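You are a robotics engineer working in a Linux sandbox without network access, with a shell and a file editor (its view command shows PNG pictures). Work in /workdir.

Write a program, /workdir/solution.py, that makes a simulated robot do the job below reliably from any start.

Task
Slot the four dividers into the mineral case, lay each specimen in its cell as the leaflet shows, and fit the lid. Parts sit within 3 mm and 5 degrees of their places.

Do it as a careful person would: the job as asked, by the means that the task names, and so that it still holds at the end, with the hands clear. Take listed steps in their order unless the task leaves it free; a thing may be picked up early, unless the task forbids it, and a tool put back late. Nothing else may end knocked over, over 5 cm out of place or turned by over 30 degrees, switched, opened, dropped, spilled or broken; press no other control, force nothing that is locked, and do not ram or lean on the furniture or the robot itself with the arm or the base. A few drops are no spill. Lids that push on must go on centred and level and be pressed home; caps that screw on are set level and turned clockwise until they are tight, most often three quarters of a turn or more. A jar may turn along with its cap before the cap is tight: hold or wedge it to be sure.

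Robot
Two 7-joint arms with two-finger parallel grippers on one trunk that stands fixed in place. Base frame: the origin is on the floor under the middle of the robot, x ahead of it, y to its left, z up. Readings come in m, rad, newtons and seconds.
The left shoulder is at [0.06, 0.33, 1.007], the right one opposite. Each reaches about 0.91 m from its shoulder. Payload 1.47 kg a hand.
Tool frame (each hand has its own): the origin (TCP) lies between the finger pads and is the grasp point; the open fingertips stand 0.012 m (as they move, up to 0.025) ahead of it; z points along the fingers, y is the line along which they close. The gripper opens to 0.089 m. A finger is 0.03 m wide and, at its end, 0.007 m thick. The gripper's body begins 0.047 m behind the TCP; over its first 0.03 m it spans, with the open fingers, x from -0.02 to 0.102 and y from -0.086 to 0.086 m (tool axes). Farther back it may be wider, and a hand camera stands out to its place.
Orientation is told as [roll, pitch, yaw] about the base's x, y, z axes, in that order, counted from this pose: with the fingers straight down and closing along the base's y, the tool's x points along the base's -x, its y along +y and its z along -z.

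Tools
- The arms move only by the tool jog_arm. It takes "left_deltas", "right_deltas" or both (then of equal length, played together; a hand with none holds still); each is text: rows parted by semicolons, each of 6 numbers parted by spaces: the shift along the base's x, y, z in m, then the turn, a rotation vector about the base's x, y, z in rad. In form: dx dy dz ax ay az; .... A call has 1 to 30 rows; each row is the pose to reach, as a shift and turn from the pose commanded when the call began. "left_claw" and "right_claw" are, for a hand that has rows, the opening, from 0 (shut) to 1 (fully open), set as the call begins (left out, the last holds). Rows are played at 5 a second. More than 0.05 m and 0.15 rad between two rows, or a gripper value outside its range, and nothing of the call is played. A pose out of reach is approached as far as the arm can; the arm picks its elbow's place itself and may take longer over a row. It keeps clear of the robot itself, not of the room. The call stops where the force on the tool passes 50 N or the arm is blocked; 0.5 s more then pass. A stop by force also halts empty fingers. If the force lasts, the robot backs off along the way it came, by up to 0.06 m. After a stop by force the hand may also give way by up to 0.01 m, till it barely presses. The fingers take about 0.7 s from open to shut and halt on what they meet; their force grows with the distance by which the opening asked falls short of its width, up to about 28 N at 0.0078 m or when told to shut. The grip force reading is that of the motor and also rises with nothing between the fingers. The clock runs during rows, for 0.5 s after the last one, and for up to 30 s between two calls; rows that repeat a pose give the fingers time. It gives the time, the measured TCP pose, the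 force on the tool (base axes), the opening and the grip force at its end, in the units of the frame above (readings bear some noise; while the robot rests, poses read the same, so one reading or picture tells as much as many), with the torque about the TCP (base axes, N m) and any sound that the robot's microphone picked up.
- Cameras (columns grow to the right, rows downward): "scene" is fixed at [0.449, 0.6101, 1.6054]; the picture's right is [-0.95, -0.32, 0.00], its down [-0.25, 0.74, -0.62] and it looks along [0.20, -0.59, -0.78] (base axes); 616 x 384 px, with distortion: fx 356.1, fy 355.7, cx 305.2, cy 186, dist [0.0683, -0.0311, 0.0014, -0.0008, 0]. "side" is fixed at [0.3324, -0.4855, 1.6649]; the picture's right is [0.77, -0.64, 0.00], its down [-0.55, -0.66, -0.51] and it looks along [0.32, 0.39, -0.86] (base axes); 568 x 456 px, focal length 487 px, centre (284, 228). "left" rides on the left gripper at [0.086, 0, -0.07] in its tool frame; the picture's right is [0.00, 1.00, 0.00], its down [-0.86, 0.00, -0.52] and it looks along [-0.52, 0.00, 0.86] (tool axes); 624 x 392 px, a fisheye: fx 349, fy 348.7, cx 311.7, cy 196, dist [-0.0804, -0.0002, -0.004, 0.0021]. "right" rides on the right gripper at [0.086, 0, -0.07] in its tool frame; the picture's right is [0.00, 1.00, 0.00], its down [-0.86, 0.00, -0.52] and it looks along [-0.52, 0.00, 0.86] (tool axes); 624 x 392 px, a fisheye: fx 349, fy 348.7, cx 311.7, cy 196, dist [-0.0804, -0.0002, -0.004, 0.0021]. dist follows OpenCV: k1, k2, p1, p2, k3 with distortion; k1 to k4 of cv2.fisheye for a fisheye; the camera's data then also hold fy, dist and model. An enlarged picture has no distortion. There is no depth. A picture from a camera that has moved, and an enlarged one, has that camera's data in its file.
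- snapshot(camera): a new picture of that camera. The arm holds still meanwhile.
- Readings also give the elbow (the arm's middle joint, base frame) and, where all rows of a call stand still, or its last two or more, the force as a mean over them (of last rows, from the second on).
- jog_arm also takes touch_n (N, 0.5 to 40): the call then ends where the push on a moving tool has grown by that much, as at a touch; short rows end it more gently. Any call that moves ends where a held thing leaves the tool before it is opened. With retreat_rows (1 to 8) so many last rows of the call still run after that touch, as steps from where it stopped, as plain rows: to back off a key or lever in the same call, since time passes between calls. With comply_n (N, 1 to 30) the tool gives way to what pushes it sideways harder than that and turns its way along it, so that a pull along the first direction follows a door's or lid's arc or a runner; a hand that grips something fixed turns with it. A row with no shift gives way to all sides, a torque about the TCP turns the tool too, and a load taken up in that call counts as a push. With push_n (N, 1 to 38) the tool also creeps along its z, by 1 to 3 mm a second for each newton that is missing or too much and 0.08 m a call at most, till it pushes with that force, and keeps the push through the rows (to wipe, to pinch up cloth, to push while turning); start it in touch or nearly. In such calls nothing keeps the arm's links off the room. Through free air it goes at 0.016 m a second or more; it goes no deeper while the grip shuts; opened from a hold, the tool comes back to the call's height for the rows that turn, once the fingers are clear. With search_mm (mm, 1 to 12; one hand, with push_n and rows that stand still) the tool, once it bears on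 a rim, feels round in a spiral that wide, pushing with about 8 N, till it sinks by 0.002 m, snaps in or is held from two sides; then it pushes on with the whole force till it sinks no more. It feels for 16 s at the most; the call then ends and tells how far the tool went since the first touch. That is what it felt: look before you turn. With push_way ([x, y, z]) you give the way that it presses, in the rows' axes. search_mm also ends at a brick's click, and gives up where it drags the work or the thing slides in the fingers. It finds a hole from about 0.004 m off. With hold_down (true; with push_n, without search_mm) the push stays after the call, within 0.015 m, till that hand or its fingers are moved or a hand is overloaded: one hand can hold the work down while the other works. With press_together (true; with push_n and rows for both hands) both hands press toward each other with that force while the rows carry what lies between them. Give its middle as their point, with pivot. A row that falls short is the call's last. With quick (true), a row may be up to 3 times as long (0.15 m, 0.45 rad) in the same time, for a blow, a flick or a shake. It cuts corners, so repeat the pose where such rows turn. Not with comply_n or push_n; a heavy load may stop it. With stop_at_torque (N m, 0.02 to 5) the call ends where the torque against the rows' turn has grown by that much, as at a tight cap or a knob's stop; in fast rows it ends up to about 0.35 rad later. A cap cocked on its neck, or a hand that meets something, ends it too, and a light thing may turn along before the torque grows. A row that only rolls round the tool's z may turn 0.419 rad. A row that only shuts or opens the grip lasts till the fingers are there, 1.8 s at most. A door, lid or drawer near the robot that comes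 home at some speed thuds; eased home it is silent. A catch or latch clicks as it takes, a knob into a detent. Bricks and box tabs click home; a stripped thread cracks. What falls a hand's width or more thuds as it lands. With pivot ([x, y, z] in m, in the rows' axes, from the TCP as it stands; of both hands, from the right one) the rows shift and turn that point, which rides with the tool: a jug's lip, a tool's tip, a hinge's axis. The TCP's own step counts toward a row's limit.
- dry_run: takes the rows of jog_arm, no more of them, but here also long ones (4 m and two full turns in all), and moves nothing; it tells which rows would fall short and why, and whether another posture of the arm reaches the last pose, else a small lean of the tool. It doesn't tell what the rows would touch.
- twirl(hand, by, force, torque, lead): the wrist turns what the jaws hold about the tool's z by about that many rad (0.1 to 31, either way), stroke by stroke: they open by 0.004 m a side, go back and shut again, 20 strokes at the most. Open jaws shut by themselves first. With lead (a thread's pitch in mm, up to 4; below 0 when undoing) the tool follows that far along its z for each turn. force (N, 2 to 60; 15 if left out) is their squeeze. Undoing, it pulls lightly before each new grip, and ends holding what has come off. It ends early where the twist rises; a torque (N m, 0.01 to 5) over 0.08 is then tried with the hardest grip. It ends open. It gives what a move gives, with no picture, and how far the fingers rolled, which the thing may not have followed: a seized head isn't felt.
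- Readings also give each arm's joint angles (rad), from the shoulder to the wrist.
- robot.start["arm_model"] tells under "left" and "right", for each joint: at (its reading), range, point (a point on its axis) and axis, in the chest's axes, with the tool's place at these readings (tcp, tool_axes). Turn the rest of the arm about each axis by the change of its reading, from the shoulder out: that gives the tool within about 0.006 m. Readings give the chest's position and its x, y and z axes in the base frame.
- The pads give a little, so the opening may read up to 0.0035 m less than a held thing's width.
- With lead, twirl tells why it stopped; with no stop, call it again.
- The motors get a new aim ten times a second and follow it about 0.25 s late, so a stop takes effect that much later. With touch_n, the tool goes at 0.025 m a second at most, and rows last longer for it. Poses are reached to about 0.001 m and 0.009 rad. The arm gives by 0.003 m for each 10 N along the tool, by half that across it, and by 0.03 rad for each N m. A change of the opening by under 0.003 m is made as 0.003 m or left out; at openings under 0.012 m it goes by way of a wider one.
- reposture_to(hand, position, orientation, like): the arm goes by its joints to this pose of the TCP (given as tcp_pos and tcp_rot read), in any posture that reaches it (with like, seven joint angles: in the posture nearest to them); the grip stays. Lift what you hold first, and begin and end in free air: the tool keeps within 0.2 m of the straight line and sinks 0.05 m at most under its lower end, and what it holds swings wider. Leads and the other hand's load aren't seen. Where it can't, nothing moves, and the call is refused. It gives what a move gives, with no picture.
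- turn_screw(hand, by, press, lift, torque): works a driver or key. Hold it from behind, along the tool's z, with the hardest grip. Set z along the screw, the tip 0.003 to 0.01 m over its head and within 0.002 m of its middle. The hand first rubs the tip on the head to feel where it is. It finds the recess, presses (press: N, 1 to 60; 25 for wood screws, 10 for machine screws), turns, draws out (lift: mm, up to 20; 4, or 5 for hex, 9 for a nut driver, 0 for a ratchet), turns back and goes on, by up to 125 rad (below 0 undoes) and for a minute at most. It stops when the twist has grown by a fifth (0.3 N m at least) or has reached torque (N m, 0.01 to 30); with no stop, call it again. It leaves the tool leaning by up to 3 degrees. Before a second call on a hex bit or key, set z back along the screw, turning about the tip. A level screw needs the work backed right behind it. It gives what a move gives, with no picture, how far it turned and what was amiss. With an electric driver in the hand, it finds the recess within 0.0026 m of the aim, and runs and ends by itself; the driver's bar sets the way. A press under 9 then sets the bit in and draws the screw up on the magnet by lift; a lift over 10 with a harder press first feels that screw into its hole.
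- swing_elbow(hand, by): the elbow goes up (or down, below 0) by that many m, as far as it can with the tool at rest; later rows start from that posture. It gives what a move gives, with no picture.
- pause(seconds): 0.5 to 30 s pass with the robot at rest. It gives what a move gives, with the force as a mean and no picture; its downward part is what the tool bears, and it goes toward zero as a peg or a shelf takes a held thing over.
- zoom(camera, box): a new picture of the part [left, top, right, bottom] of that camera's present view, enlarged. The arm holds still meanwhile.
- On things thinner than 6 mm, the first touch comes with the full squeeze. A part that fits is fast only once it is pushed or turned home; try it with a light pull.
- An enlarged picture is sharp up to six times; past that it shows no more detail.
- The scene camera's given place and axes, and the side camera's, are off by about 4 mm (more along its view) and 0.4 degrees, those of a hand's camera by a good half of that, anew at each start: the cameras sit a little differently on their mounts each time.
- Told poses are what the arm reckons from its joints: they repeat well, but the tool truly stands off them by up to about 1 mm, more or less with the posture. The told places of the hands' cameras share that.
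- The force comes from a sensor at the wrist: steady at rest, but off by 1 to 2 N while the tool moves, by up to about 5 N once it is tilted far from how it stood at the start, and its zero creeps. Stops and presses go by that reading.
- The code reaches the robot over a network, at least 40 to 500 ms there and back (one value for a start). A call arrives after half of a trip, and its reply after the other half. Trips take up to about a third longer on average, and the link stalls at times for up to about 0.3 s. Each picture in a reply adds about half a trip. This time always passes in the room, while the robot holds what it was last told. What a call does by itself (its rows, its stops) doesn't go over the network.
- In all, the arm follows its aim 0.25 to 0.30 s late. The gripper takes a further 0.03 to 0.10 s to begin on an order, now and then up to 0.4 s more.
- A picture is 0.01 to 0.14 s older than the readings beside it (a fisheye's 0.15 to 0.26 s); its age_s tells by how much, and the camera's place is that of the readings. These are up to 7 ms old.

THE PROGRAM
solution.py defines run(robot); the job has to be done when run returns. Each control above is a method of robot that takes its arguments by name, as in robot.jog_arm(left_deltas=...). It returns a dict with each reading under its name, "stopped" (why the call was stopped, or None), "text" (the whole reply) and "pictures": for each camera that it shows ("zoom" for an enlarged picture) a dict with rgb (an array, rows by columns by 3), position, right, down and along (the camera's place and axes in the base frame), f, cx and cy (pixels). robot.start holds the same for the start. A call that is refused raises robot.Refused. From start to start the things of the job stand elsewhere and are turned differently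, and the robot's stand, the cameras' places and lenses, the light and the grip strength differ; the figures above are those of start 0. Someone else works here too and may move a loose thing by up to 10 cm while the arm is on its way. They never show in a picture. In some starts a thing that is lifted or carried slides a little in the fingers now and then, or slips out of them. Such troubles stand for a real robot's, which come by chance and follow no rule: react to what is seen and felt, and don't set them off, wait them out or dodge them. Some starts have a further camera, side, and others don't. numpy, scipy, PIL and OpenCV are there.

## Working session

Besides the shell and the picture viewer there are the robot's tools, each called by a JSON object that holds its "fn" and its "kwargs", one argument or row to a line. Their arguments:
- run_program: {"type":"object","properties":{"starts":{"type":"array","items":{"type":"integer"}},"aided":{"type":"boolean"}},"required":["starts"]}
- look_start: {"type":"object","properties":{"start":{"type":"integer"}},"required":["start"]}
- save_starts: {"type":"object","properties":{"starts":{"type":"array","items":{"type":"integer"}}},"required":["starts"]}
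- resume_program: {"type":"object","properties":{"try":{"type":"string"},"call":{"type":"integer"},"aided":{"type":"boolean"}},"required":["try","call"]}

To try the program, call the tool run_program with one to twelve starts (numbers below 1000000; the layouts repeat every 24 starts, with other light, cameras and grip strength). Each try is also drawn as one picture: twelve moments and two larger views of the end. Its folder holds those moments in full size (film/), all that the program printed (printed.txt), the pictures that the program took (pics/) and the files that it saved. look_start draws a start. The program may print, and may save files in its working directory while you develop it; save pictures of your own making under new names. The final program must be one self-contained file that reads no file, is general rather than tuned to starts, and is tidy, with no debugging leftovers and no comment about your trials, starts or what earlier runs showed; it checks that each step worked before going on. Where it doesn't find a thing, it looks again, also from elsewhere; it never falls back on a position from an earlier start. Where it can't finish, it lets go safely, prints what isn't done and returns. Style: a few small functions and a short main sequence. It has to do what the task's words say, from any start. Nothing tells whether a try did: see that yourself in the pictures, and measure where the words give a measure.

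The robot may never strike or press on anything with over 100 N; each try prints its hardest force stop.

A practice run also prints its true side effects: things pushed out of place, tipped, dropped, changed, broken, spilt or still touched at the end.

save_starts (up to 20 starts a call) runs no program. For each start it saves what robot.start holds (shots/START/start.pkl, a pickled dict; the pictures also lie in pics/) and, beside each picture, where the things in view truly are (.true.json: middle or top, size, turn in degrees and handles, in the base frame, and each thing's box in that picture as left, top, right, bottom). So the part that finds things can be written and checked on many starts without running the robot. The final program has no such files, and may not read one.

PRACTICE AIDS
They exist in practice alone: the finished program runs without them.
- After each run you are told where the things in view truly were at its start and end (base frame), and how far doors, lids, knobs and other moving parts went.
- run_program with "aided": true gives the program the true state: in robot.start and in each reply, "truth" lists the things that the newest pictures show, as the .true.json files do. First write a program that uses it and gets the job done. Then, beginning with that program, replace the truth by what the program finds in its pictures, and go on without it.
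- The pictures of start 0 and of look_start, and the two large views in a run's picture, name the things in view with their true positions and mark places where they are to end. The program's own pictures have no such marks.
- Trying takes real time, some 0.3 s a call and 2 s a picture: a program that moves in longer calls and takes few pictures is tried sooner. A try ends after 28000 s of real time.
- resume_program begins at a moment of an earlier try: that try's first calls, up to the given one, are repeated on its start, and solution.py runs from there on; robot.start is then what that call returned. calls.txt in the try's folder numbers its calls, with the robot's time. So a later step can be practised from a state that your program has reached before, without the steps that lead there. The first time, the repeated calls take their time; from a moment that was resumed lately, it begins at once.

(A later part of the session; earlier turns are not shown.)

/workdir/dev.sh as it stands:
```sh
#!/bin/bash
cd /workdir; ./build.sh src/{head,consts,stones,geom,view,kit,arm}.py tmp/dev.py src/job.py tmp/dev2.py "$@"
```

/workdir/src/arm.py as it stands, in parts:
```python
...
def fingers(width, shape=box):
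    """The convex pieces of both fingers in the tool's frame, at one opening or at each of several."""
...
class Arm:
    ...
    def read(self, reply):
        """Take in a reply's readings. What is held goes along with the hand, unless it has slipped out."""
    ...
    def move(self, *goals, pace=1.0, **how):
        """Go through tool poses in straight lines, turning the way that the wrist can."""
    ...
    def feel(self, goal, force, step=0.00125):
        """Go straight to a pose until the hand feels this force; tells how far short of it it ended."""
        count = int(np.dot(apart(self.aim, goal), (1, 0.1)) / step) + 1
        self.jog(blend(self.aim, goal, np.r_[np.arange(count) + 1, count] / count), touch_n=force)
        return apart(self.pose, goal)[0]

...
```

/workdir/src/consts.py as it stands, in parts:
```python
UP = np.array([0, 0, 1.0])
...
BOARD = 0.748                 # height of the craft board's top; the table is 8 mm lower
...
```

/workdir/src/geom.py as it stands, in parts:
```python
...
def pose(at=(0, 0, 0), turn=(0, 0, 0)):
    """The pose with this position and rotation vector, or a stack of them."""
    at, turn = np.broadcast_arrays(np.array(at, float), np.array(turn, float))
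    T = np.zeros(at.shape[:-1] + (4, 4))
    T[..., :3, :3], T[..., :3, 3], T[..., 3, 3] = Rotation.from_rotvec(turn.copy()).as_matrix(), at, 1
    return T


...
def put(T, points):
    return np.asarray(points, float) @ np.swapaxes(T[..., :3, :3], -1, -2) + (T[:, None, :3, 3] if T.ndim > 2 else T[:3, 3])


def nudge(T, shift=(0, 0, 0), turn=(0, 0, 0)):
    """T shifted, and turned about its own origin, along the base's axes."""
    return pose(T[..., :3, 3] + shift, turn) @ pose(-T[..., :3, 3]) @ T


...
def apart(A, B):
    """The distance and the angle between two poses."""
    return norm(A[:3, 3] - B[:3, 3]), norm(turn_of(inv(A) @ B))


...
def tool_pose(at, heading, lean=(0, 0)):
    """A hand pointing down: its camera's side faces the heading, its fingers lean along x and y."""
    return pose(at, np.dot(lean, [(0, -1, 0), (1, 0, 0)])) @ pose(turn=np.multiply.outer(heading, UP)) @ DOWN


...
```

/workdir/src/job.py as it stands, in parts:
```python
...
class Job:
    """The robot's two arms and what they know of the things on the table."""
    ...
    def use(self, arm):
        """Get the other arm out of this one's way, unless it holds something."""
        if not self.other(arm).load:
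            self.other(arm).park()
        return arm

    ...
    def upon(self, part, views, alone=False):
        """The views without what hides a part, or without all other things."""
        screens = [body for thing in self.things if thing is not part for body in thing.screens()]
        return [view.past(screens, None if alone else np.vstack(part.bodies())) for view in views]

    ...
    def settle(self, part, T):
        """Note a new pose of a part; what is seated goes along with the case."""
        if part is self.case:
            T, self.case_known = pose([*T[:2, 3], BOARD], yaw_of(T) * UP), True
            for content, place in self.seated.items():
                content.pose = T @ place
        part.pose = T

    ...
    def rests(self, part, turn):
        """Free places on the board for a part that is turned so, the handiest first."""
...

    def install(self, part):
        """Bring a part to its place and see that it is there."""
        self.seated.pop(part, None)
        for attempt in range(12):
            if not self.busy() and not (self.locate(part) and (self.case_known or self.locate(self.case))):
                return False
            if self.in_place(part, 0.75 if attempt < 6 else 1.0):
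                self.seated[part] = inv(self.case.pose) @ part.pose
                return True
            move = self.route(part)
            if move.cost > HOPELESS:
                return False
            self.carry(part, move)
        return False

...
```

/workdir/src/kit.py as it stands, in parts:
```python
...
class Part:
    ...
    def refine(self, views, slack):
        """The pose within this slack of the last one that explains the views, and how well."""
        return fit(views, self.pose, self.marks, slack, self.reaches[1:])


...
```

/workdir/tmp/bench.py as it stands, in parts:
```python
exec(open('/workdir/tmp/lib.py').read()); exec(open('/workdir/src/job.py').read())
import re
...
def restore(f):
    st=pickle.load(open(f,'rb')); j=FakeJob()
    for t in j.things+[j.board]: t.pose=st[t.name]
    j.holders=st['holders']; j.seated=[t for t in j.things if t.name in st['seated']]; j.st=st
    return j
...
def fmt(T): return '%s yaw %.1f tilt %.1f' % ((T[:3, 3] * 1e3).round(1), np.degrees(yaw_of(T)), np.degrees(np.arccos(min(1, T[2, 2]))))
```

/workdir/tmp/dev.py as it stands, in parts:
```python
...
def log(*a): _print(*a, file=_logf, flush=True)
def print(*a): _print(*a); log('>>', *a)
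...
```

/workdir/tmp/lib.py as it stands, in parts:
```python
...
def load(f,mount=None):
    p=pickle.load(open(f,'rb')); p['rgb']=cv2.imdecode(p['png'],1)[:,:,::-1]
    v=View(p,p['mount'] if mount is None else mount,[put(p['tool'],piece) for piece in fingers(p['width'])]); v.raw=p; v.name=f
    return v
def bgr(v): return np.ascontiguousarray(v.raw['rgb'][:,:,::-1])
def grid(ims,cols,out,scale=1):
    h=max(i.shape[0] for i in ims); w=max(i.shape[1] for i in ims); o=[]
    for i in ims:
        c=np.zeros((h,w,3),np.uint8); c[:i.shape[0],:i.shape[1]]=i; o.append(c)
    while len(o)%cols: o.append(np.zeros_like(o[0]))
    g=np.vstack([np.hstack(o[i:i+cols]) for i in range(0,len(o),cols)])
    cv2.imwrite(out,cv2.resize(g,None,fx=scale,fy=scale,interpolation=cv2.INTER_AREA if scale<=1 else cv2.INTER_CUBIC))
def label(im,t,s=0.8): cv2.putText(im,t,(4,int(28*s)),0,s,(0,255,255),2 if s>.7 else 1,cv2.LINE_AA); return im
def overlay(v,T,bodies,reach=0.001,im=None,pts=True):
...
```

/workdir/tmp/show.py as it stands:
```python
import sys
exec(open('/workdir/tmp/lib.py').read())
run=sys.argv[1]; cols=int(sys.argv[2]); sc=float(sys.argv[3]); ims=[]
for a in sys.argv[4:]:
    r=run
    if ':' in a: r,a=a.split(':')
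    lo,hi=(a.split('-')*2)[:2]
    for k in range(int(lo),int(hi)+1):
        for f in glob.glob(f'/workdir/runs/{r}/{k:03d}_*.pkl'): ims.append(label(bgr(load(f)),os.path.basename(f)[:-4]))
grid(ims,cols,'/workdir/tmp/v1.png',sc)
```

View /workdir/tmp/v1.png

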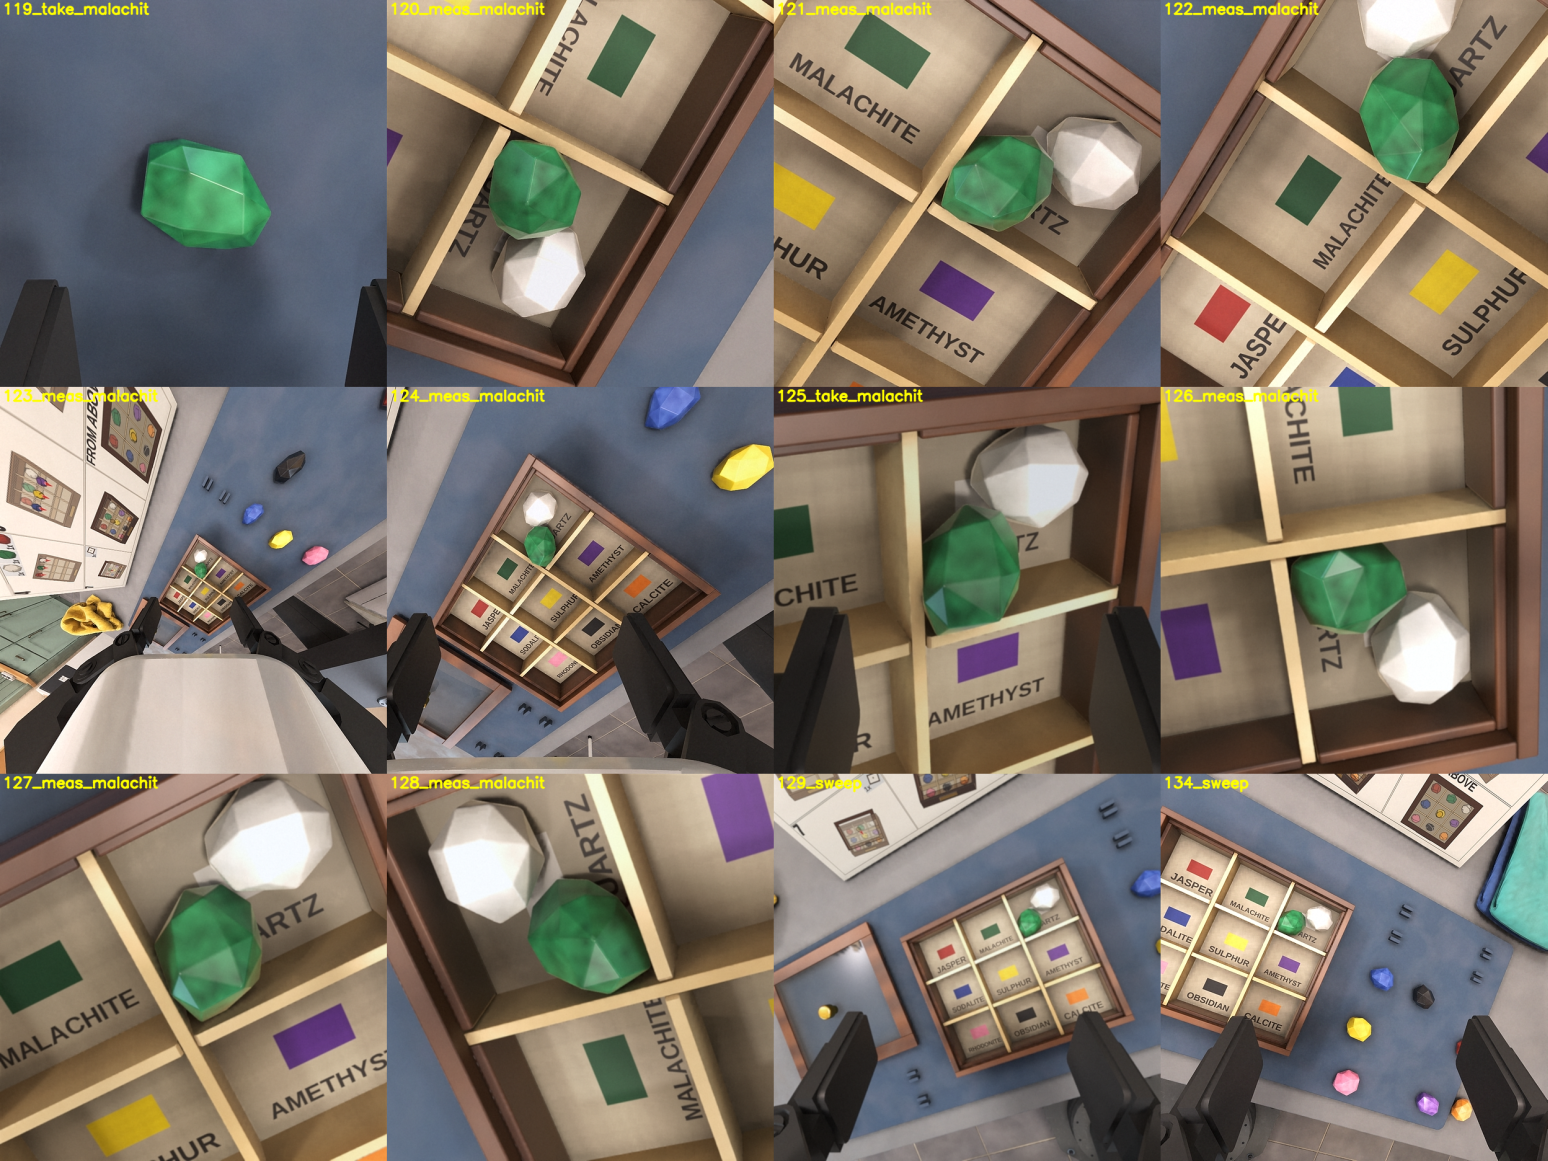

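```bash
cd /workdir && ls tmp/*.png pics | head -50; python3 - <<'EOF'
exec(open('/workdir/tmp/lib.py').read())
ims=[bgr(load(f)) for f in sorted(glob.glob('runs/017_start2/*sight*.pkl'))[8:40]]
print(len(ims), ims[0].shape)
EOF
```

```text
tmp/leaf_rect.png
tmp/m1.png
tmp/m2.png
tmp/v1.png
tmp/v2.png
tmp/v3.png

pics:
32 (624, 624, 3)
```

View /workdir/tmp/leaf_rect.png

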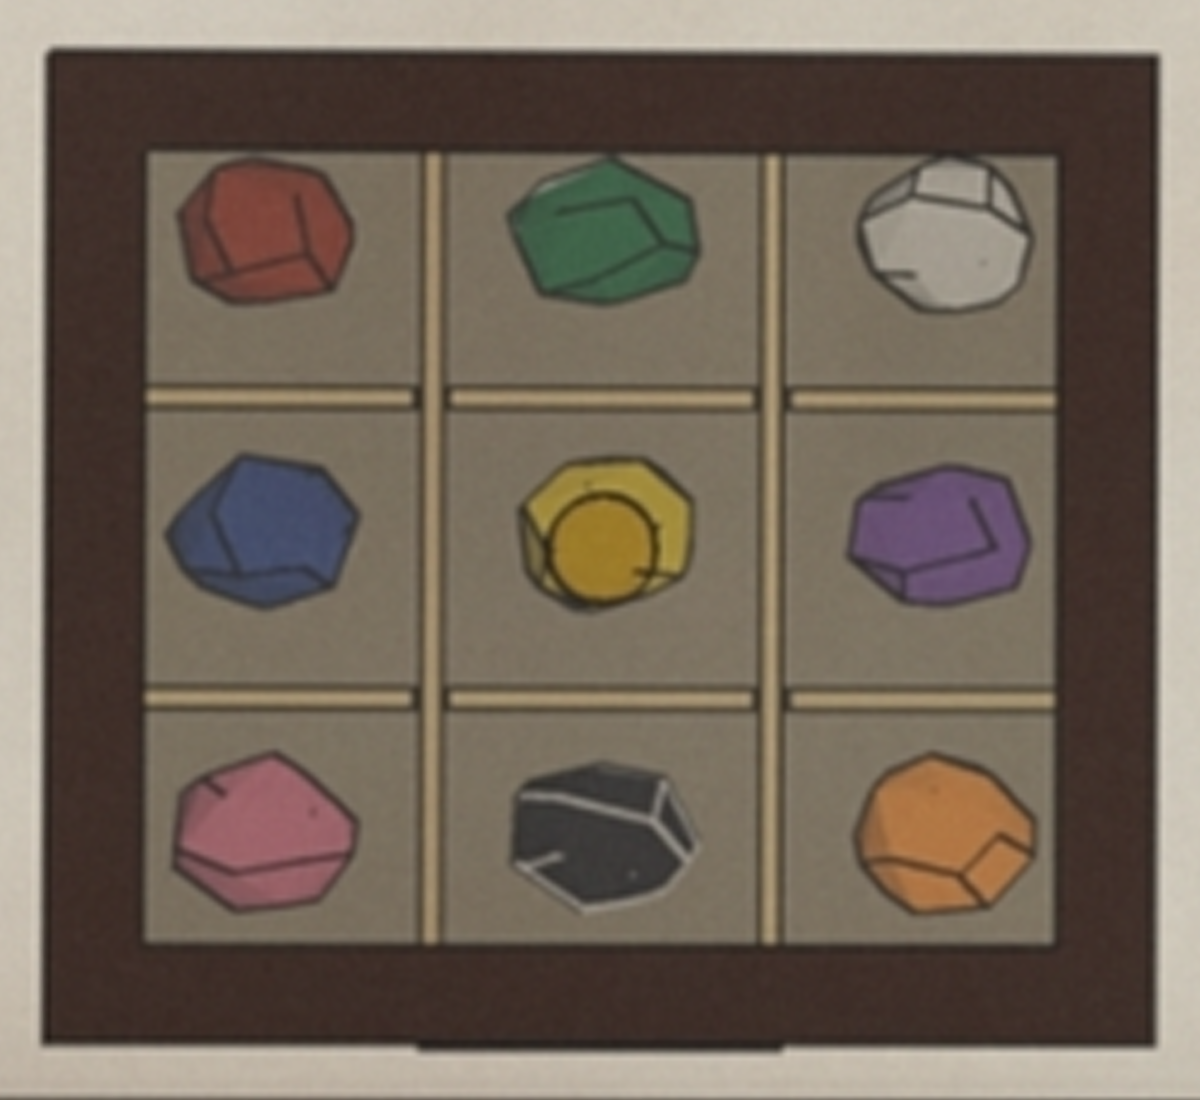

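```bash
cd /workdir && awk '/INSTALL far long/{p=1} p' runs/017_start4/log.txt | grep -v '^   c.* look' | cut -c1-250 | sed 's/ q \[[^]]*\]//; s/ ([0-9]*s)//' | awk '/^SWEEP/{n++} n<1' | grep -v "^   c.*w 0.08" | head -90
```

```text
INSTALL far long divider True call 74 t 230
  best near long divider [589.5 320.4 759.5] yaw -89.8 tilt 0.4 support 0.91 d [ 3.5 -3.6 -0.5] [0.  0.4 0.2]
  best near long divider [589.5 320.4 759.5] yaw -89.8 tilt 0.4 support 0.91 d [ 0. -0.  0.] [ 0.  0. -0.]
MEASURE near long divider True [589.5 320.4 759.5] yaw -89.8 tilt 0.4 TRUE [0.59, 0.32, 0.76] yaw 0.0 tilt 0 
ROUTE near long divider left seat cost 0.4 w 4.0+23.8 take [-1.57 -0.01 -0.16] hold [ 1.57 -0.    0.16]
   c84 t272 l 11 [0.5901 0.3325 0.827 ] [-1.57 -0.01 -0.16] err [ 0.3 -0.2  0. ] [3. 1. 1.] F [-0.2, 0.0, 0.2] w 0.0275 0.0   
  refine near long divider [589.1 320.6 759.6] yaw -89.8 tilt 0.4 support 1.00 d [-0.4  0.1  0. ] [ 0. -0.  0.]
   c86 t274 l 2 [0.5896 0.331  0.8172] [-1.57 -0.01 -0.16] err [-0.4 -0.2  0.4] [3. 1. 1.] F [-0.2, 0.2, 0.1] w 0.0275 0.1   
   c87 t277 l 15 [0.5893 0.3245 0.7777] [-1.57 -0.01 -0.16] err [-0.1 -0.3  0.2] [3. 1. 1.] F [-0.2, 0.3, 0.0] w 0.0275 0.0 {'touch_n': 3.0}  
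  feel 3N left 0.4
   c88 t279 l 2 [0.5892 0.3244 0.7778] [-1.57 -0.01 -0.16] err [ 0.3 -0.1  0.2] [ 2. -0. -1.] F [1.2, 0.2, -0.1] w 0.004 25.7   
TAKE near long divider True width 4.0 (4.0)
  aim off [ 0.  0. -0.] gap 3.4
   c89 t280 l 78 [0.6451 0.0518 0.8334] [ 1.57 -0.    0.16] err [-55.5 272.4   0.7] [  -16.     1. -3141.] F [-0.2, 0.6, -0.3] w 0.0 22.7  SHORT ['stopped in row 6 (left hand): the held thing left the tool; the 
CARRY near long divider off [-265.1  -54.8   47.2] mm [-0.6  0.1  0. ] deg
  best near long divider [577.  325.3 755.3] yaw -87.4 tilt 79.0 support 0.51 d [-12.4   4.8 -60.4] [-3.6 78.4  2.1]
  best near long divider [577.  325.3 755.3] yaw -85.0 tilt 101.0 support 0.51 d [-0.  0. -0.] [-0. -0. -0.]
MEASURE near long divider False [589.4 320.5 815.7] yaw -89.8 tilt 0.6 TRUE [0.577, 0.325, 0.756] yaw 3.0 tilt 111 
```

```bash
cd /workdir && ls runs/00[1-3]*/ | head -40; ls runs/00[1-3]*/pics 2>/dev/null | head -40
```

```text
pics
000_left.json
000_left.png
000_right.json
000_right.png
000_scene.json
000_scene.png
000_side.json
000_side.png
```

```bash
cd /workdir && awk '/MEASURE near long divider False/{p=1} p' runs/017_start4/log.txt | grep -v '^   c.* look' | cut -c1-220 | sed 's/ q \[[^]]*\]//; s/ ([0-9]*s)//' | grep -v "^   c.*w 0.08" | head -70
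```

```text
MEASURE near long divider False [589.4 320.5 815.7] yaw -89.8 tilt 0.6 TRUE [0.577, 0.325, 0.756] yaw 3.0 tilt 111 
SWEEP
  best near long divider [576.4 325.1 756.3] yaw -84.6 tilt 111.0 support 0.71 d [-3.6  1.1 -3.7] [   5.5 -110.8    1.6]
  best near long divider [576.4 325.1 756.3] yaw -84.6 tilt 111.0 support 0.71 d [ 0. -0.  0.] [-0. -0. -0.]
MEASURE near long divider True [576.4 325.1 756.3] yaw -84.6 tilt 111.0 TRUE [0.577, 0.325, 0.756] yaw 3.0 tilt 111 
ROUTE near long divider left REST [0.632 0.    0.87 ] cost 8.0 w 24.0+10.8 take [-1.5   0.3   0.02] hold [-0.01 -0.02 -0.79]
   c119 t368 l 21 [0.5576 0.271  0.828 ] [-1.5   0.3   0.02] err [ 0.  -0.2 -0.8] [-2. -2. -0.] F [-0.4, 0.2, 0.2] w 0.0349 0.1   
  refine near long divider [576.2 325.1 756.5] yaw -84.3 tilt 111.0 support 0.99 d [-0.1 -0.   0.2] [-0.2 -0.  -0. ]
   c121 t369 l 2 [0.5604 0.2714 0.8189] [-1.5   0.3   0.02] err [-0.   0.2  0.6] [ 2. -2.  0.] F [-0.3, 0.6, 0.2] w 0.0349 0.1   
   c122 t373 l 15 [0.5723 0.272  0.7807] [-1.5   0.3   0.02] err [0.2 0.3 0.4] [ 3. -0. -2.] F [-0.4, 0.5, 0.1] w 0.0349 0.0 {'touch_n': 3.0}  
  feel 3N left 0.5
   c123 t374 l 2 [0.5724 0.2721 0.7808] [-1.5   0.3   0.02] err [0.8 0.1 2.4] [ 0. -3. -1.] F [-0.4, 1.0, 4.1] w 0.0 22.1   
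   c124 t376 l 2 [0.5726 0.2721 0.7814] [-1.5   0.3   0.02] err [ 0.   0.1 -0.7] [ 0. -0. -1.] F [-0.5, 0.4, 0.4] w 0.0349 0.0   
   c125 t378 l 10 [0.5576 0.2714 0.8289] [-1.5   0.3   0.02] err [-0.3 -0.5 -0.8] [ 0. -2. -1.] F [-0.3, 0.5, 0.4] w 0.0349 0.1   
TAKE near long divider False width 34.9 (24.0)
CARRY near long divider off [-269.7  -67.9  -12. ] mm [111.    2.3   3.7] deg
  best near long divider [571.7 324.6 754.8] yaw -86.8 tilt 108.6 support 0.68 d [-4.5 -0.4 -1.7] [ 0.6  2.4 -1.4]
  best near long divider [571.7 324.6 754.8] yaw -86.8 tilt 108.6 support 0.69 d [-0.  0. -0.] [ 0. -0.  0.]
MEASURE near long divider True [571.7 324.6 754.8] yaw -86.8 tilt 108.6 TRUE [0.572, 0.324, 0.755] yaw 2.0 tilt 109 
ROUTE near long divider left REST [0.632 0.    0.87 ] cost 8.1 w 24.0+24.0 take [-1.53  0.23  0.01] hold [-0.   -0.01 -0.79]
   c134 t411 l 43 [0.5566 0.2718 0.8275] [-1.53  0.23  0.01] err [-0.3  0.1 -0. ] [2. 0. 2.] F [-0.5, 0.4, 0.5] w 0.0481 0.0   
  refine near long divider [571.9 324.6 754.9] yaw -86.6 tilt 108.6 support 0.90 d [ 0.1 -0.   0.2] [-0.1  0.  -0. ]
   c136 t412 l 2 [0.559  0.272  0.8181] [-1.53  0.23  0.01] err [-0.   0.  -0.3] [4. 0. 2.] F [-0.1, 0.3, 0.7] w 0.0481 0.2   
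   c137 t415 l 15 [0.5683 0.2722 0.7792] [-1.53  0.23  0.01] err [ 0.5 -0.  -0. ] [4. 0. 2.] F [-0.1, 0.7, 0.5] w 0.0481 0.1 {'touch_n': 3.0}  
  feel 3N left 0.5
   c138 t417 l 2 [0.5684 0.2722 0.7792] [-1.53  0.23  0.01] err [ 0.4  0.1 -0. ] [3. 0. 2.] F [-0.2, 0.4, 0.1] w 0.0 21.9   
   c139 t418 l 2 [0.5685 0.2722 0.7792] [-1.53  0.23  0.01] err [0.3 0.1 0.1] [2. 0. 1.] F [-0.3, 0.6, 0.3] w 0.0481 0.1   
   c140 t421 l 10 [0.557  0.2718 0.8279] [-1.53  0.23  0.01] err [-0.7 -0.  -0.1] [2. 0. 1.] F [-0.1, 0.5, 0.1] w 0.0481 0.0   
TAKE near long divider False width 48.1 (24.0)
CARRY near long divider off [-269.3  -72.3  -13.6] mm [108.6   1.3   2.2] deg
  best near long divider [568.4 324.  750.3] yaw -89.8 tilt 89.6 support 0.53 d [-3.5 -0.6 -4.6] [ 0.4 19.  -2.1]
  best near long divider [568.4 324.  750.3] yaw -89.8 tilt 89.6 support 0.52 d [-0. -0. -0.] [-0.  0.  0.]
MEASURE near long divider False [571.9 324.6 754.9] yaw -86.6 tilt 108.6 TRUE [0.569, 0.324, 0.75] yaw 0.0 tilt 90 
SWEEP
  best near long divider [568.5 324.1 750.3] yaw -89.8 tilt 90.4 support 0.52 d [-3.5  0.1 -9.7] [-0.1 90.4  0.1]
  best near long divider [568.5 324.1 750.3] yaw -89.8 tilt 89.6 support 0.52 d [0. 0. 0.] [-0. -0. -0.]
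MEASURE near long divider False [572. 324. 760.] yaw -90.0 tilt 0.0 TRUE [0.569, 0.324, 0.75] yaw 0.0 tilt 90 
  best near long divider [568.6 324.  750. ] yaw -89.8 tilt 90.4 support 0.54 d [  6.6  -2.  -10. ] [-0.1 90.4  0.2]
  best near long divider [568.6 324.  750. ] yaw -89.8 tilt 89.6 support 0.54 d [ 0. -0.  0.] [-0.  0. -0.]
MEASURE near long divider False [562. 326. 760.] yaw -90.0 tilt 0.0 TRUE [0.569, 0.324, 0.75] yaw 0.0 tilt 90 
SWEEP
  best near long divider [568.4 324.1 750.2] yaw -89.8 tilt 89.6 support 0.54 d [-7.6 -1.9 -9.8] [  0.1 -89.6   0.2]
  best near long divider [568.4 324.1 750.2] yaw -89.8 tilt 89.7 support 0.54 d [0. 0. 0.] [-0. -0. -0.]
MEASURE near long divider False [576. 326. 760.] yaw -90.0 tilt 0.0 TRUE [0.569, 0.324, 0.75] yaw 0.0 tilt 90 
  best near long divider [568.4 324.  749.8] yaw -89.8 tilt 90.5 support 0.51 d [  2.4  -2.  -10.2] [-0.1 90.5  0.2]
  best near long divider [568.4 324.  749.8] yaw -89.8 tilt 89.4 support 0.51 d [ 0. -0.  0.] [0. 0. 0.]
MEASURE near long divider False [566. 326. 760.] yaw -90.0 tilt 0.0 TRUE [0.569, 0.324, 0.75] yaw 0.0 tilt 90 
SWEEP
  best near long divider [568.5 324.  750.3] yaw -89.8 tilt 89.6 support 0.53 d [-9.5  2.  -9.7] [  0.1 -89.6   0.2]
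  best near long divider [568.5 324.  750.3] yaw -89.8 tilt 89.6 support 0.53 d [-0. -0. -0.] [0. 0. 0.]
MEASURE near long divider False [578. 322. 760.] yaw -90.0 tilt 0.0 TRUE [0.569, 0.324, 0.75] yaw 0.0 tilt 90 
  best near long divider [568.6 324.4 750.1] yaw -89.8 tilt 90.4 support 0.53 d [ 0.6  6.4 -9.9] [-0.1 90.4  0.2]
  best near long divider [568.6 324.4 750.1] yaw -89.9 tilt 89.6 support 0.53 d [ 0.  0. -0.] [-0.  0.  0.]
MEASURE near long divider False [568. 318. 760.] yaw -90.0 tilt 0.0 TRUE [0.569, 0.324, 0.75] yaw 0.0 tilt 90 
INSTALL near long divider False call 236 t 706
>> Not done: near long divider
```

```bash
cd /workdir && grep -n 'look' runs/017_start4/log.txt | sed -n '28,62p' | awk '{printf "%s %s %s; ", $2,$4,$5}'; python3 tmp/show.py 017_start4 4 0.62 35-37 44-55 
```

```text
c74 28 meas_farlongd; c76 29 meas_nearlong; c80 30 meas_nearlong; c83 31 meas_nearlong; c85 32 take_nearlong; c91 33 meas_nearlong; c93 34 meas_nearlong; c96 35 meas_nearlong; c98 36 sweep; c100 37 sweep; c102 38 sweep; c105 39 sweep; c107 40 sweep; c109 41 sweep; c112 42 meas_nearlong; c115 43 meas_nearlong; c118 44 meas_nearlong; c120 45 take_nearlong; c127 46 meas_nearlong; c129 47 meas_nearlong; c132 48 meas_nearlong; c135 49 take_nearlong; c142 50 meas_nearlong; c144 51 meas_nearlong; c147 52 meas_nearlong; c149 53 sweep; c151 54 sweep; c153 55 sweep; c157 56 sweep; c159 57 sweep; c161 58 sweep; c165 59 meas_nearlong; c167 60 meas_nearlong; c170 61 meas_nearlong; c172 62 meas_nearlong; 
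```

View /workdir/tmp/v1.png

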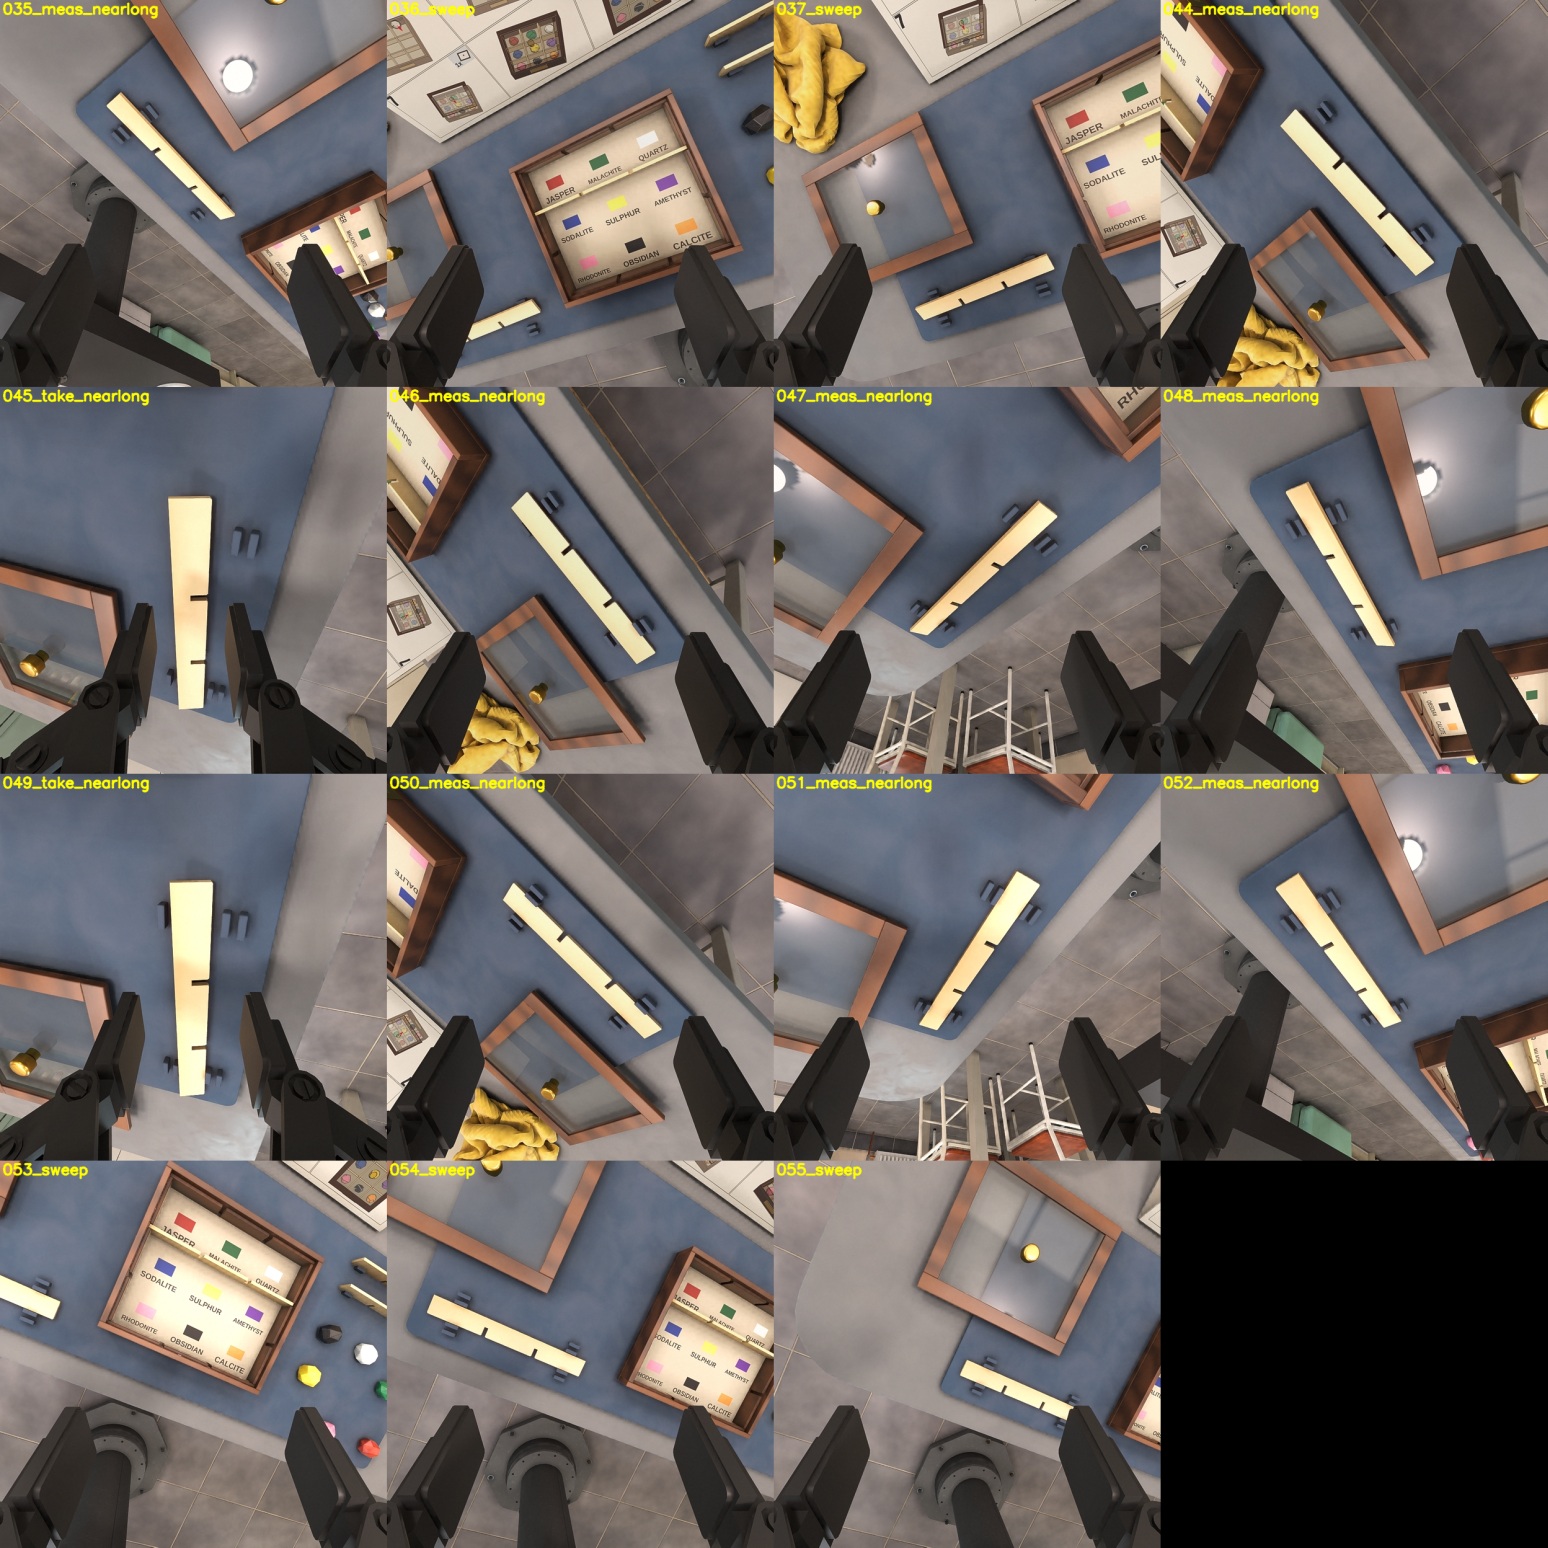

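```bash
cd /workdir && cat > tmp/c1.py <<'EOF'
exec(open('/workdir/tmp/bench.py').read())
ims=[]
def show(run,ns,st):
    j=restore(f'/workdir/runs/{run}/state_{st:04d}.pk')
    vs=j.upon(j.case,[load(glob.glob(f'/workdir/runs/{run}/{n:03d}_*.pkl')[0]) for n in ns])
    T,s=j.case.refine(vs,(0.003, 0.003, 0.0003, 0.001, 0.001, 0.01)); print(fmt(T),s)
    for v in vs: ims.append(label(overlay(v,T,j.case.marks),os.path.basename(v.name)))
show('017_start2',(274,275),275)
import subprocess
print(subprocess.getoutput("awk '/INSTALL rhodonite/{p=1} p' /workdir/runs/017_start6/log.txt | grep 'sight\|SIGHT\|left the' | head -12 | cut -c1-250"))
grid(ims,2,'/workdir/tmp/v1.png',1.2)
EOF
python3 tmp/c1.py; grep -h 'refine case' runs/017_start[26]/log.txt | sed 's/.*support //' | awk '{printf "%s ", $1}'
```

```text
[675.4  57.9 748.1] yaw 0.8 tilt 0.0 0.384882108183079
   c645 t2026 l 71 [0.6712 0.0557 0.8428] [-0.98 -0.    0.  ] err [ 58.5 268.9   1.1] [   2.   -6. 3141.] F [-0.1, 0.6, -0.1] w 0.0 21.4 q [-0.2  0.8  0.3  1.2 -0.2  1.1  2.3]  SHORT ['stopped in row 5 (left hand): the held thing left the tool; the c
   c683 look 231 sight
   c684 look 232 sight
SIGHT lid False [671.6  55.9 816. ] yaw 179.6 tilt 0.2 TRUE [0.672, 0.057, 0.819] yaw 180.0 tilt 0 (0s)
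   c729 look 240 sight
   c730 look 241 sight
SIGHT lid False [670.5  55.2 815.3] yaw -179.8 tilt 0.3 TRUE [0.67, 0.056, 0.819] yaw 180.0 tilt 0 (0s)
   c790 t2470 r 20 [0.6698 0.0547 0.8448] [0.65 0.08 0.06] err [ -21.9 -212.2    0.8] [-4. -2. 32.] F [-1.2, 1.5, 0.1] w 0.0 20.3 q [-0.1  0.6  0.4  1.7 -0.2  0.8 -0.3]  SHORT ['stopped in row 8 (right hand): the held thing left the tool; the command
   c827 look 275 sight
   c828 look 276 sight
SIGHT lid False [670.9  55.7 815.9] yaw 0.2 tilt 0.3 TRUE [0.67, 0.057, 0.82] yaw 180.0 tilt 0 (0s)
   c855 look 284 sight
0.95 0.90 0.96 0.93 0.78 0.97 0.86 0.59 0.83 0.92 0.63 0.87 0.88 0.36 0.86 0.83 0.87 0.83 0.83 0.85 0.69 0.85 0.86 0.48 1.00 0.97 0.79 0.85 0.76 0.86 0.98 0.89 0.66 0.69 0.68 0.69 0.72 0.73 0.73 0.75 0.81 0.56 0.83 0.72 0.66 0.79 0.74 0.90 0.69 0.77 0.38 0.79 0.70 0.00 0.00 0.00 0.00 0.00 0.00 0.00 0.00 0.00 0.00 0.95 0.92 0.77 0.98 0.82 0.76 0.87 0.88 0.87 0.84 0.97 0.79 1.00 0.81 0.82 0.87 0.79 0.97 0.71 0.88 0.80 0.99 0.96 0.97 0.73 0.87 0.77 0.81 0.78 0.67 0.00 0.00 0.00 0.00 0.00 /workdir/tmp/c1.py:10: SyntaxWarning: invalid escape sequence '\|'
  print(subprocess.getoutput("awk '/INSTALL rhodonite/{p=1} p' /workdir/runs/017_start6/log.txt | grep 'sight\|SIGHT\|left the' | head -12 | cut -c1-250"))
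```

View /workdir/tmp/v1.png

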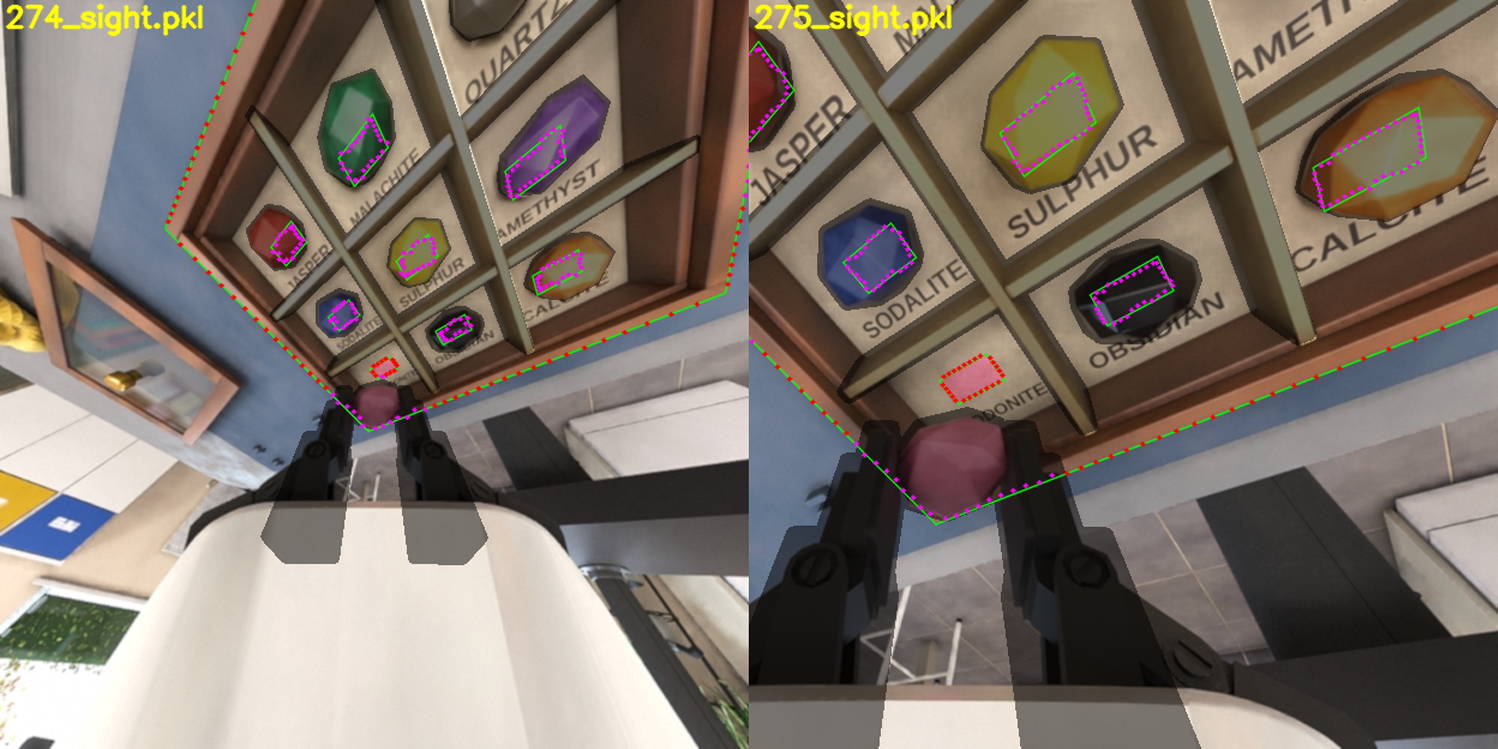

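```bash
cd /workdir && cat > tmp/mkres.py <<'EOF'
"""mkres.py RUN CALL: writes tmp/res.py with the job state of that run at that call"""
import sys,re,glob,pickle,base64
run,call=sys.argv[1],int(sys.argv[2])
looks=[int(m[2]) for m in re.finditer(r'c(\d+) look (\d+)',open(f'/workdir/runs/{run}/log.txt').read()) if int(m[1])<=call]
f=[s for s in sorted(glob.glob(f'/workdir/runs/{run}/state_*.pk')) if int(s[-7:-3])<=max(looks)][-1]
st=pickle.load(open(f,'rb')); st.pop('truth')
print(f,st['seated'])
open('/workdir/tmp/res.py','w').write('''
import base64
_STATE = pickle.loads(base64.b64decode(%r))
class _Robot:
    def __init__(self, robot):
        self._r = robot; self.start = dict(robot.start)
        for k, v in robot.pause(seconds=0.5).items(): self.start[k] = v
        self.start['pictures'] = {s: robot.snapshot(camera=s)['pictures'][s] for s in ('left', 'right')}
    def __getattr__(self, k): return getattr(self._r, k)
def resumed(robot):
    job = Job(_Robot(robot))
    for t in job.things + [job.board]: t.pose = _STATE[t.name]
    for a, m in zip(job.arms, _STATE['mounts']): a.mount = m
    job.holders = _STATE['holders']; job.case_known = True
    for t in job.things:
        if t.name in _STATE['seated']: job.seat(t)
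    return job
'''%base64.b64encode(pickle.dumps(st)))
EOF
python3 - <<'EOF'
import re
s=open('/workdir/src/job.py').read()
s=s.replace('''    def install(self, part):''','''    def seat(self, part):
        """Note that a part is in the case; a divider's slots leave it no play."""
        place = inv(self.case.pose) @ part.pose
        self.seated[part] = min(part.places, key=lambda T: apart(T, place)[1]) if isinstance(part, Divider) else place
        self.settle(self.case, self.case.pose)

    def install(self, part):''').replace('''                self.seated[part] = inv(self.case.pose) @ part.pose
''','''                self.seat(part)
''')
open('/workdir/src/job.py','w').write(s)
EOF
cat > tmp/x1.py <<'EOF'
def run(robot):
    job = resumed(robot)
    for arm, spot in ((job.arms[0], (0.56, 0.12)), (job.arms[1], (0.545, -0.10))):
        spot = job.rests(job.specimens[0], np.eye(4))[0][:2, 3]
        job.use(arm)
        for w, lean in ((0, (0, 0)), (0.028, (0, 0)), (0.035, (0, 0)), (0.05, (0, 0)), (0.03, (0.3, 0)), (0.03, (0.7, 0)), (0.03, (0, 0.3)), (0.03, (0, -0.3)), (0, (0.7, 0))):
            T = tool_pose((*spot, 0.79), 0, lean)
            arm.move(T, width=w)
            arm.feel(nudge(T, -0.03 * UP), 1.5, 0.0008)
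            low = put(arm.pose, np.vstack(fingers(arm.width)))[:, 2].min()
            print(arm.side, w, lean, 'width', arm.width, 'tcp', arm.pose[:3, 3].round(4), 'model gap %.1f' % ((low - BOARD) * 1e3), arm.reply[arm.side + '_ft_force'])
            arm.move(T)
EOF
python3 tmp/mkres.py 017_start4 74 && ./dev.sh tmp/res.py tmp/x1.py; sed -n '70,76p' runs/017_start4/calls.txt | cut -c1-150
```

```text
/workdir/runs/017_start4/state_0028.pk ['far long divider']
70 223.8 s zoom
71 229.9 s jog_arm
72 230.0 s zoom
73 231.4 s zoom
74 231.6 s zoom
75 239.0 s jog_arm
76 239.1 s zoom
```

{"fn": "resume_program", "kwargs": {
  "try": "017_start4",
  "call": 74
}}

```text
start 4: the program ran to its end; ended at 392 s after 61 calls; force stops 0; side effects: none; picture: runs/018_start4/film.png
truly, at the start (base frame, m): mineral case middle [0.674, 0.055, 0.767], turned -90.0 degrees; long divider middle [0.55, 0.32, 0.76], turned -90.0 degrees; short divider middle [0.77, -0.21, 0.76], turned -90.0 degrees; long divider middle [0.59, 0.32, 0.76], turned -90.0 degrees; short divider middle [0.81, -0.21, 0.76], turned -90.0 degrees; jasper specimen middle [0.566, -0.303, 0.759], turned 80.0 degrees; malachite specimen middle [0.665, -0.281, 0.759], turned 93.0 degrees; quartz specimen middle [0.701, -0.209, 0.759], turned -107.0 degrees; sodalite specimen middle [0.736, -0.346, 0.755], turned -137.0 degrees; sulphur specimen middle [0.632, -0.135, 0.759], turned -113.0 degrees; amethyst specimen middle [0.666, -0.345, 0.756], turned -124.0 degrees; rhodonite specimen middle [0.563, -0.21, 0.759], turned -104.0 degrees; obsidian specimen middle [0.701, -0.136, 0.759], turned -66.0 degrees; calcite specimen middle [0.724, -0.277, 0.759], turned 127.0 degrees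; glazed case lid middle [0.74, 0.417, 0.764], turned 90.0 degrees
truly, at the end (base frame, m): mineral case middle [0.675, 0.055, 0.767], turned -90.0 degrees; long divider middle [0.705, 0.056, 0.768], turned -90.0 degrees; short divider middle [0.77, -0.21, 0.76], turned -90.0 degrees; long divider middle [0.59, 0.32, 0.76], turned -90.0 degrees; short divider middle [0.81, -0.21, 0.76], turned -90.0 degrees; jasper specimen middle [0.566, -0.303, 0.759], turned 80.0 degrees; malachite specimen middle [0.665, -0.281, 0.759], turned 93.0 degrees; quartz specimen middle [0.701, -0.209, 0.759], turned -107.0 degrees; sodalite specimen middle [0.736, -0.346, 0.755], turned -137.0 degrees; sulphur specimen middle [0.632, -0.135, 0.759], turned -113.0 degrees; amethyst specimen middle [0.666, -0.345, 0.755], turned -124.0 degrees; rhodonite specimen middle [0.563, -0.21, 0.759], turned -104.0 degrees; obsidian specimen middle [0.701, -0.136, 0.759], turned -66.0 degrees; calcite specimen middle [0.724, -0.277, 0.759], turned 127.0 degrees; glazed case lid middle [0.74, 0.417, 0.764], turned 90.0 degrees; blue craft board middle [0.685, 0.055, 0.748], turned -90.0 degrees
left 0 (0, 0) width 0.0 tcp [ 0.5519 -0.1146  0.7728] model gap 0.6 [-0.3, 0.1, 0.4]
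left 0.028 (0, 0) width 0.0279 tcp [ 0.5515 -0.1156  0.7733] model gap 0.5 [-0.4, 0.2, 0.1]
left 0.035 (0, 0) width 0.0349 tcp [ 0.5521 -0.115   0.7731] model gap 0.8 [-0.2, 0.4, 0.4]
left 0.05 (0, 0) width 0.05 tcp [ 0.5517 -0.115   0.7713] model gap 0.8 [-0.3, 0.4, 0.4]
left 0.03 (0.3, 0) width 0.03 tcp [ 0.5521 -0.1155  0.7764] model gap 0.4 [-0.1, 0.2, 0.7]
left 0.03 (0.7, 0) width 0.03 tcp [ 0.5522 -0.1151  0.7771] model gap 0.5 [-0.3, -0.1, 0.7]
left 0.03 (0, 0.3) width 0.03 tcp [ 0.5519 -0.1153  0.7781] model gap 0.0 [-0.5, 0.1, 0.6]
left 0.03 (0, -0.3) width 0.03 tcp [ 0.5525 -0.115   0.7781] model gap 0.1 [-0.3, 0.4, 0.2]
left 0 (0.7, 0) width 0.0 tcp [ 0.5517 -0.1156  0.7765] model gap 0.3 [0.1, -0.1, 0.5]
right 0 (0, 0) width 0.0 tcp [ 0.5518 -0.115   0.7724] model gap 0.2 [0.6, -0.5, 0.6]
right 0.028 (0, 0) width 0.0279 tcp [ 0.5518 -0.1148  0.7733] model gap 0.5 [0.4, -0.7, 0.6]
right 0.035 (0, 0) width 0.0349 tcp [ 0.5522 -0.1149  0.7728] model gap 0.5 [0.5, -0.6, 0.5]
right 0.05 (0, 0) width 0.05 tcp [ 0.5521 -0.1152  0.771 ] model gap 0.5 [0.4, -0.7, 0.7]
right 0.03 (0.3, 0) width 0.03 tcp [ 0.5515 -0.1151  0.7763] model gap 0.3 [0.7, -0.7, 0.6]
right 0.03 (0.7, 0) width 0.03 tcp [ 0.5522 -0.1153  0.7769] model gap 0.4 [0.6, -0.3, 0.7]
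right 0.03 (0, 0.3) width 0.03 tcp [ 0.5521 -0.1149  0.7777] model gap -0.4 [0.7, -0.6, 0.6]
right 0.03 (0, -0.3) width 0.03 tcp [ 0.552  -0.1147  0.7778] model gap -0.3 [0.0, -0.6, 0.6]
right 0 (0.7, 0) width 0.0 tcp [ 0.5517 -0.1154  0.7764] model gap 0.2 [0.4, -0.4, 0.6]
```

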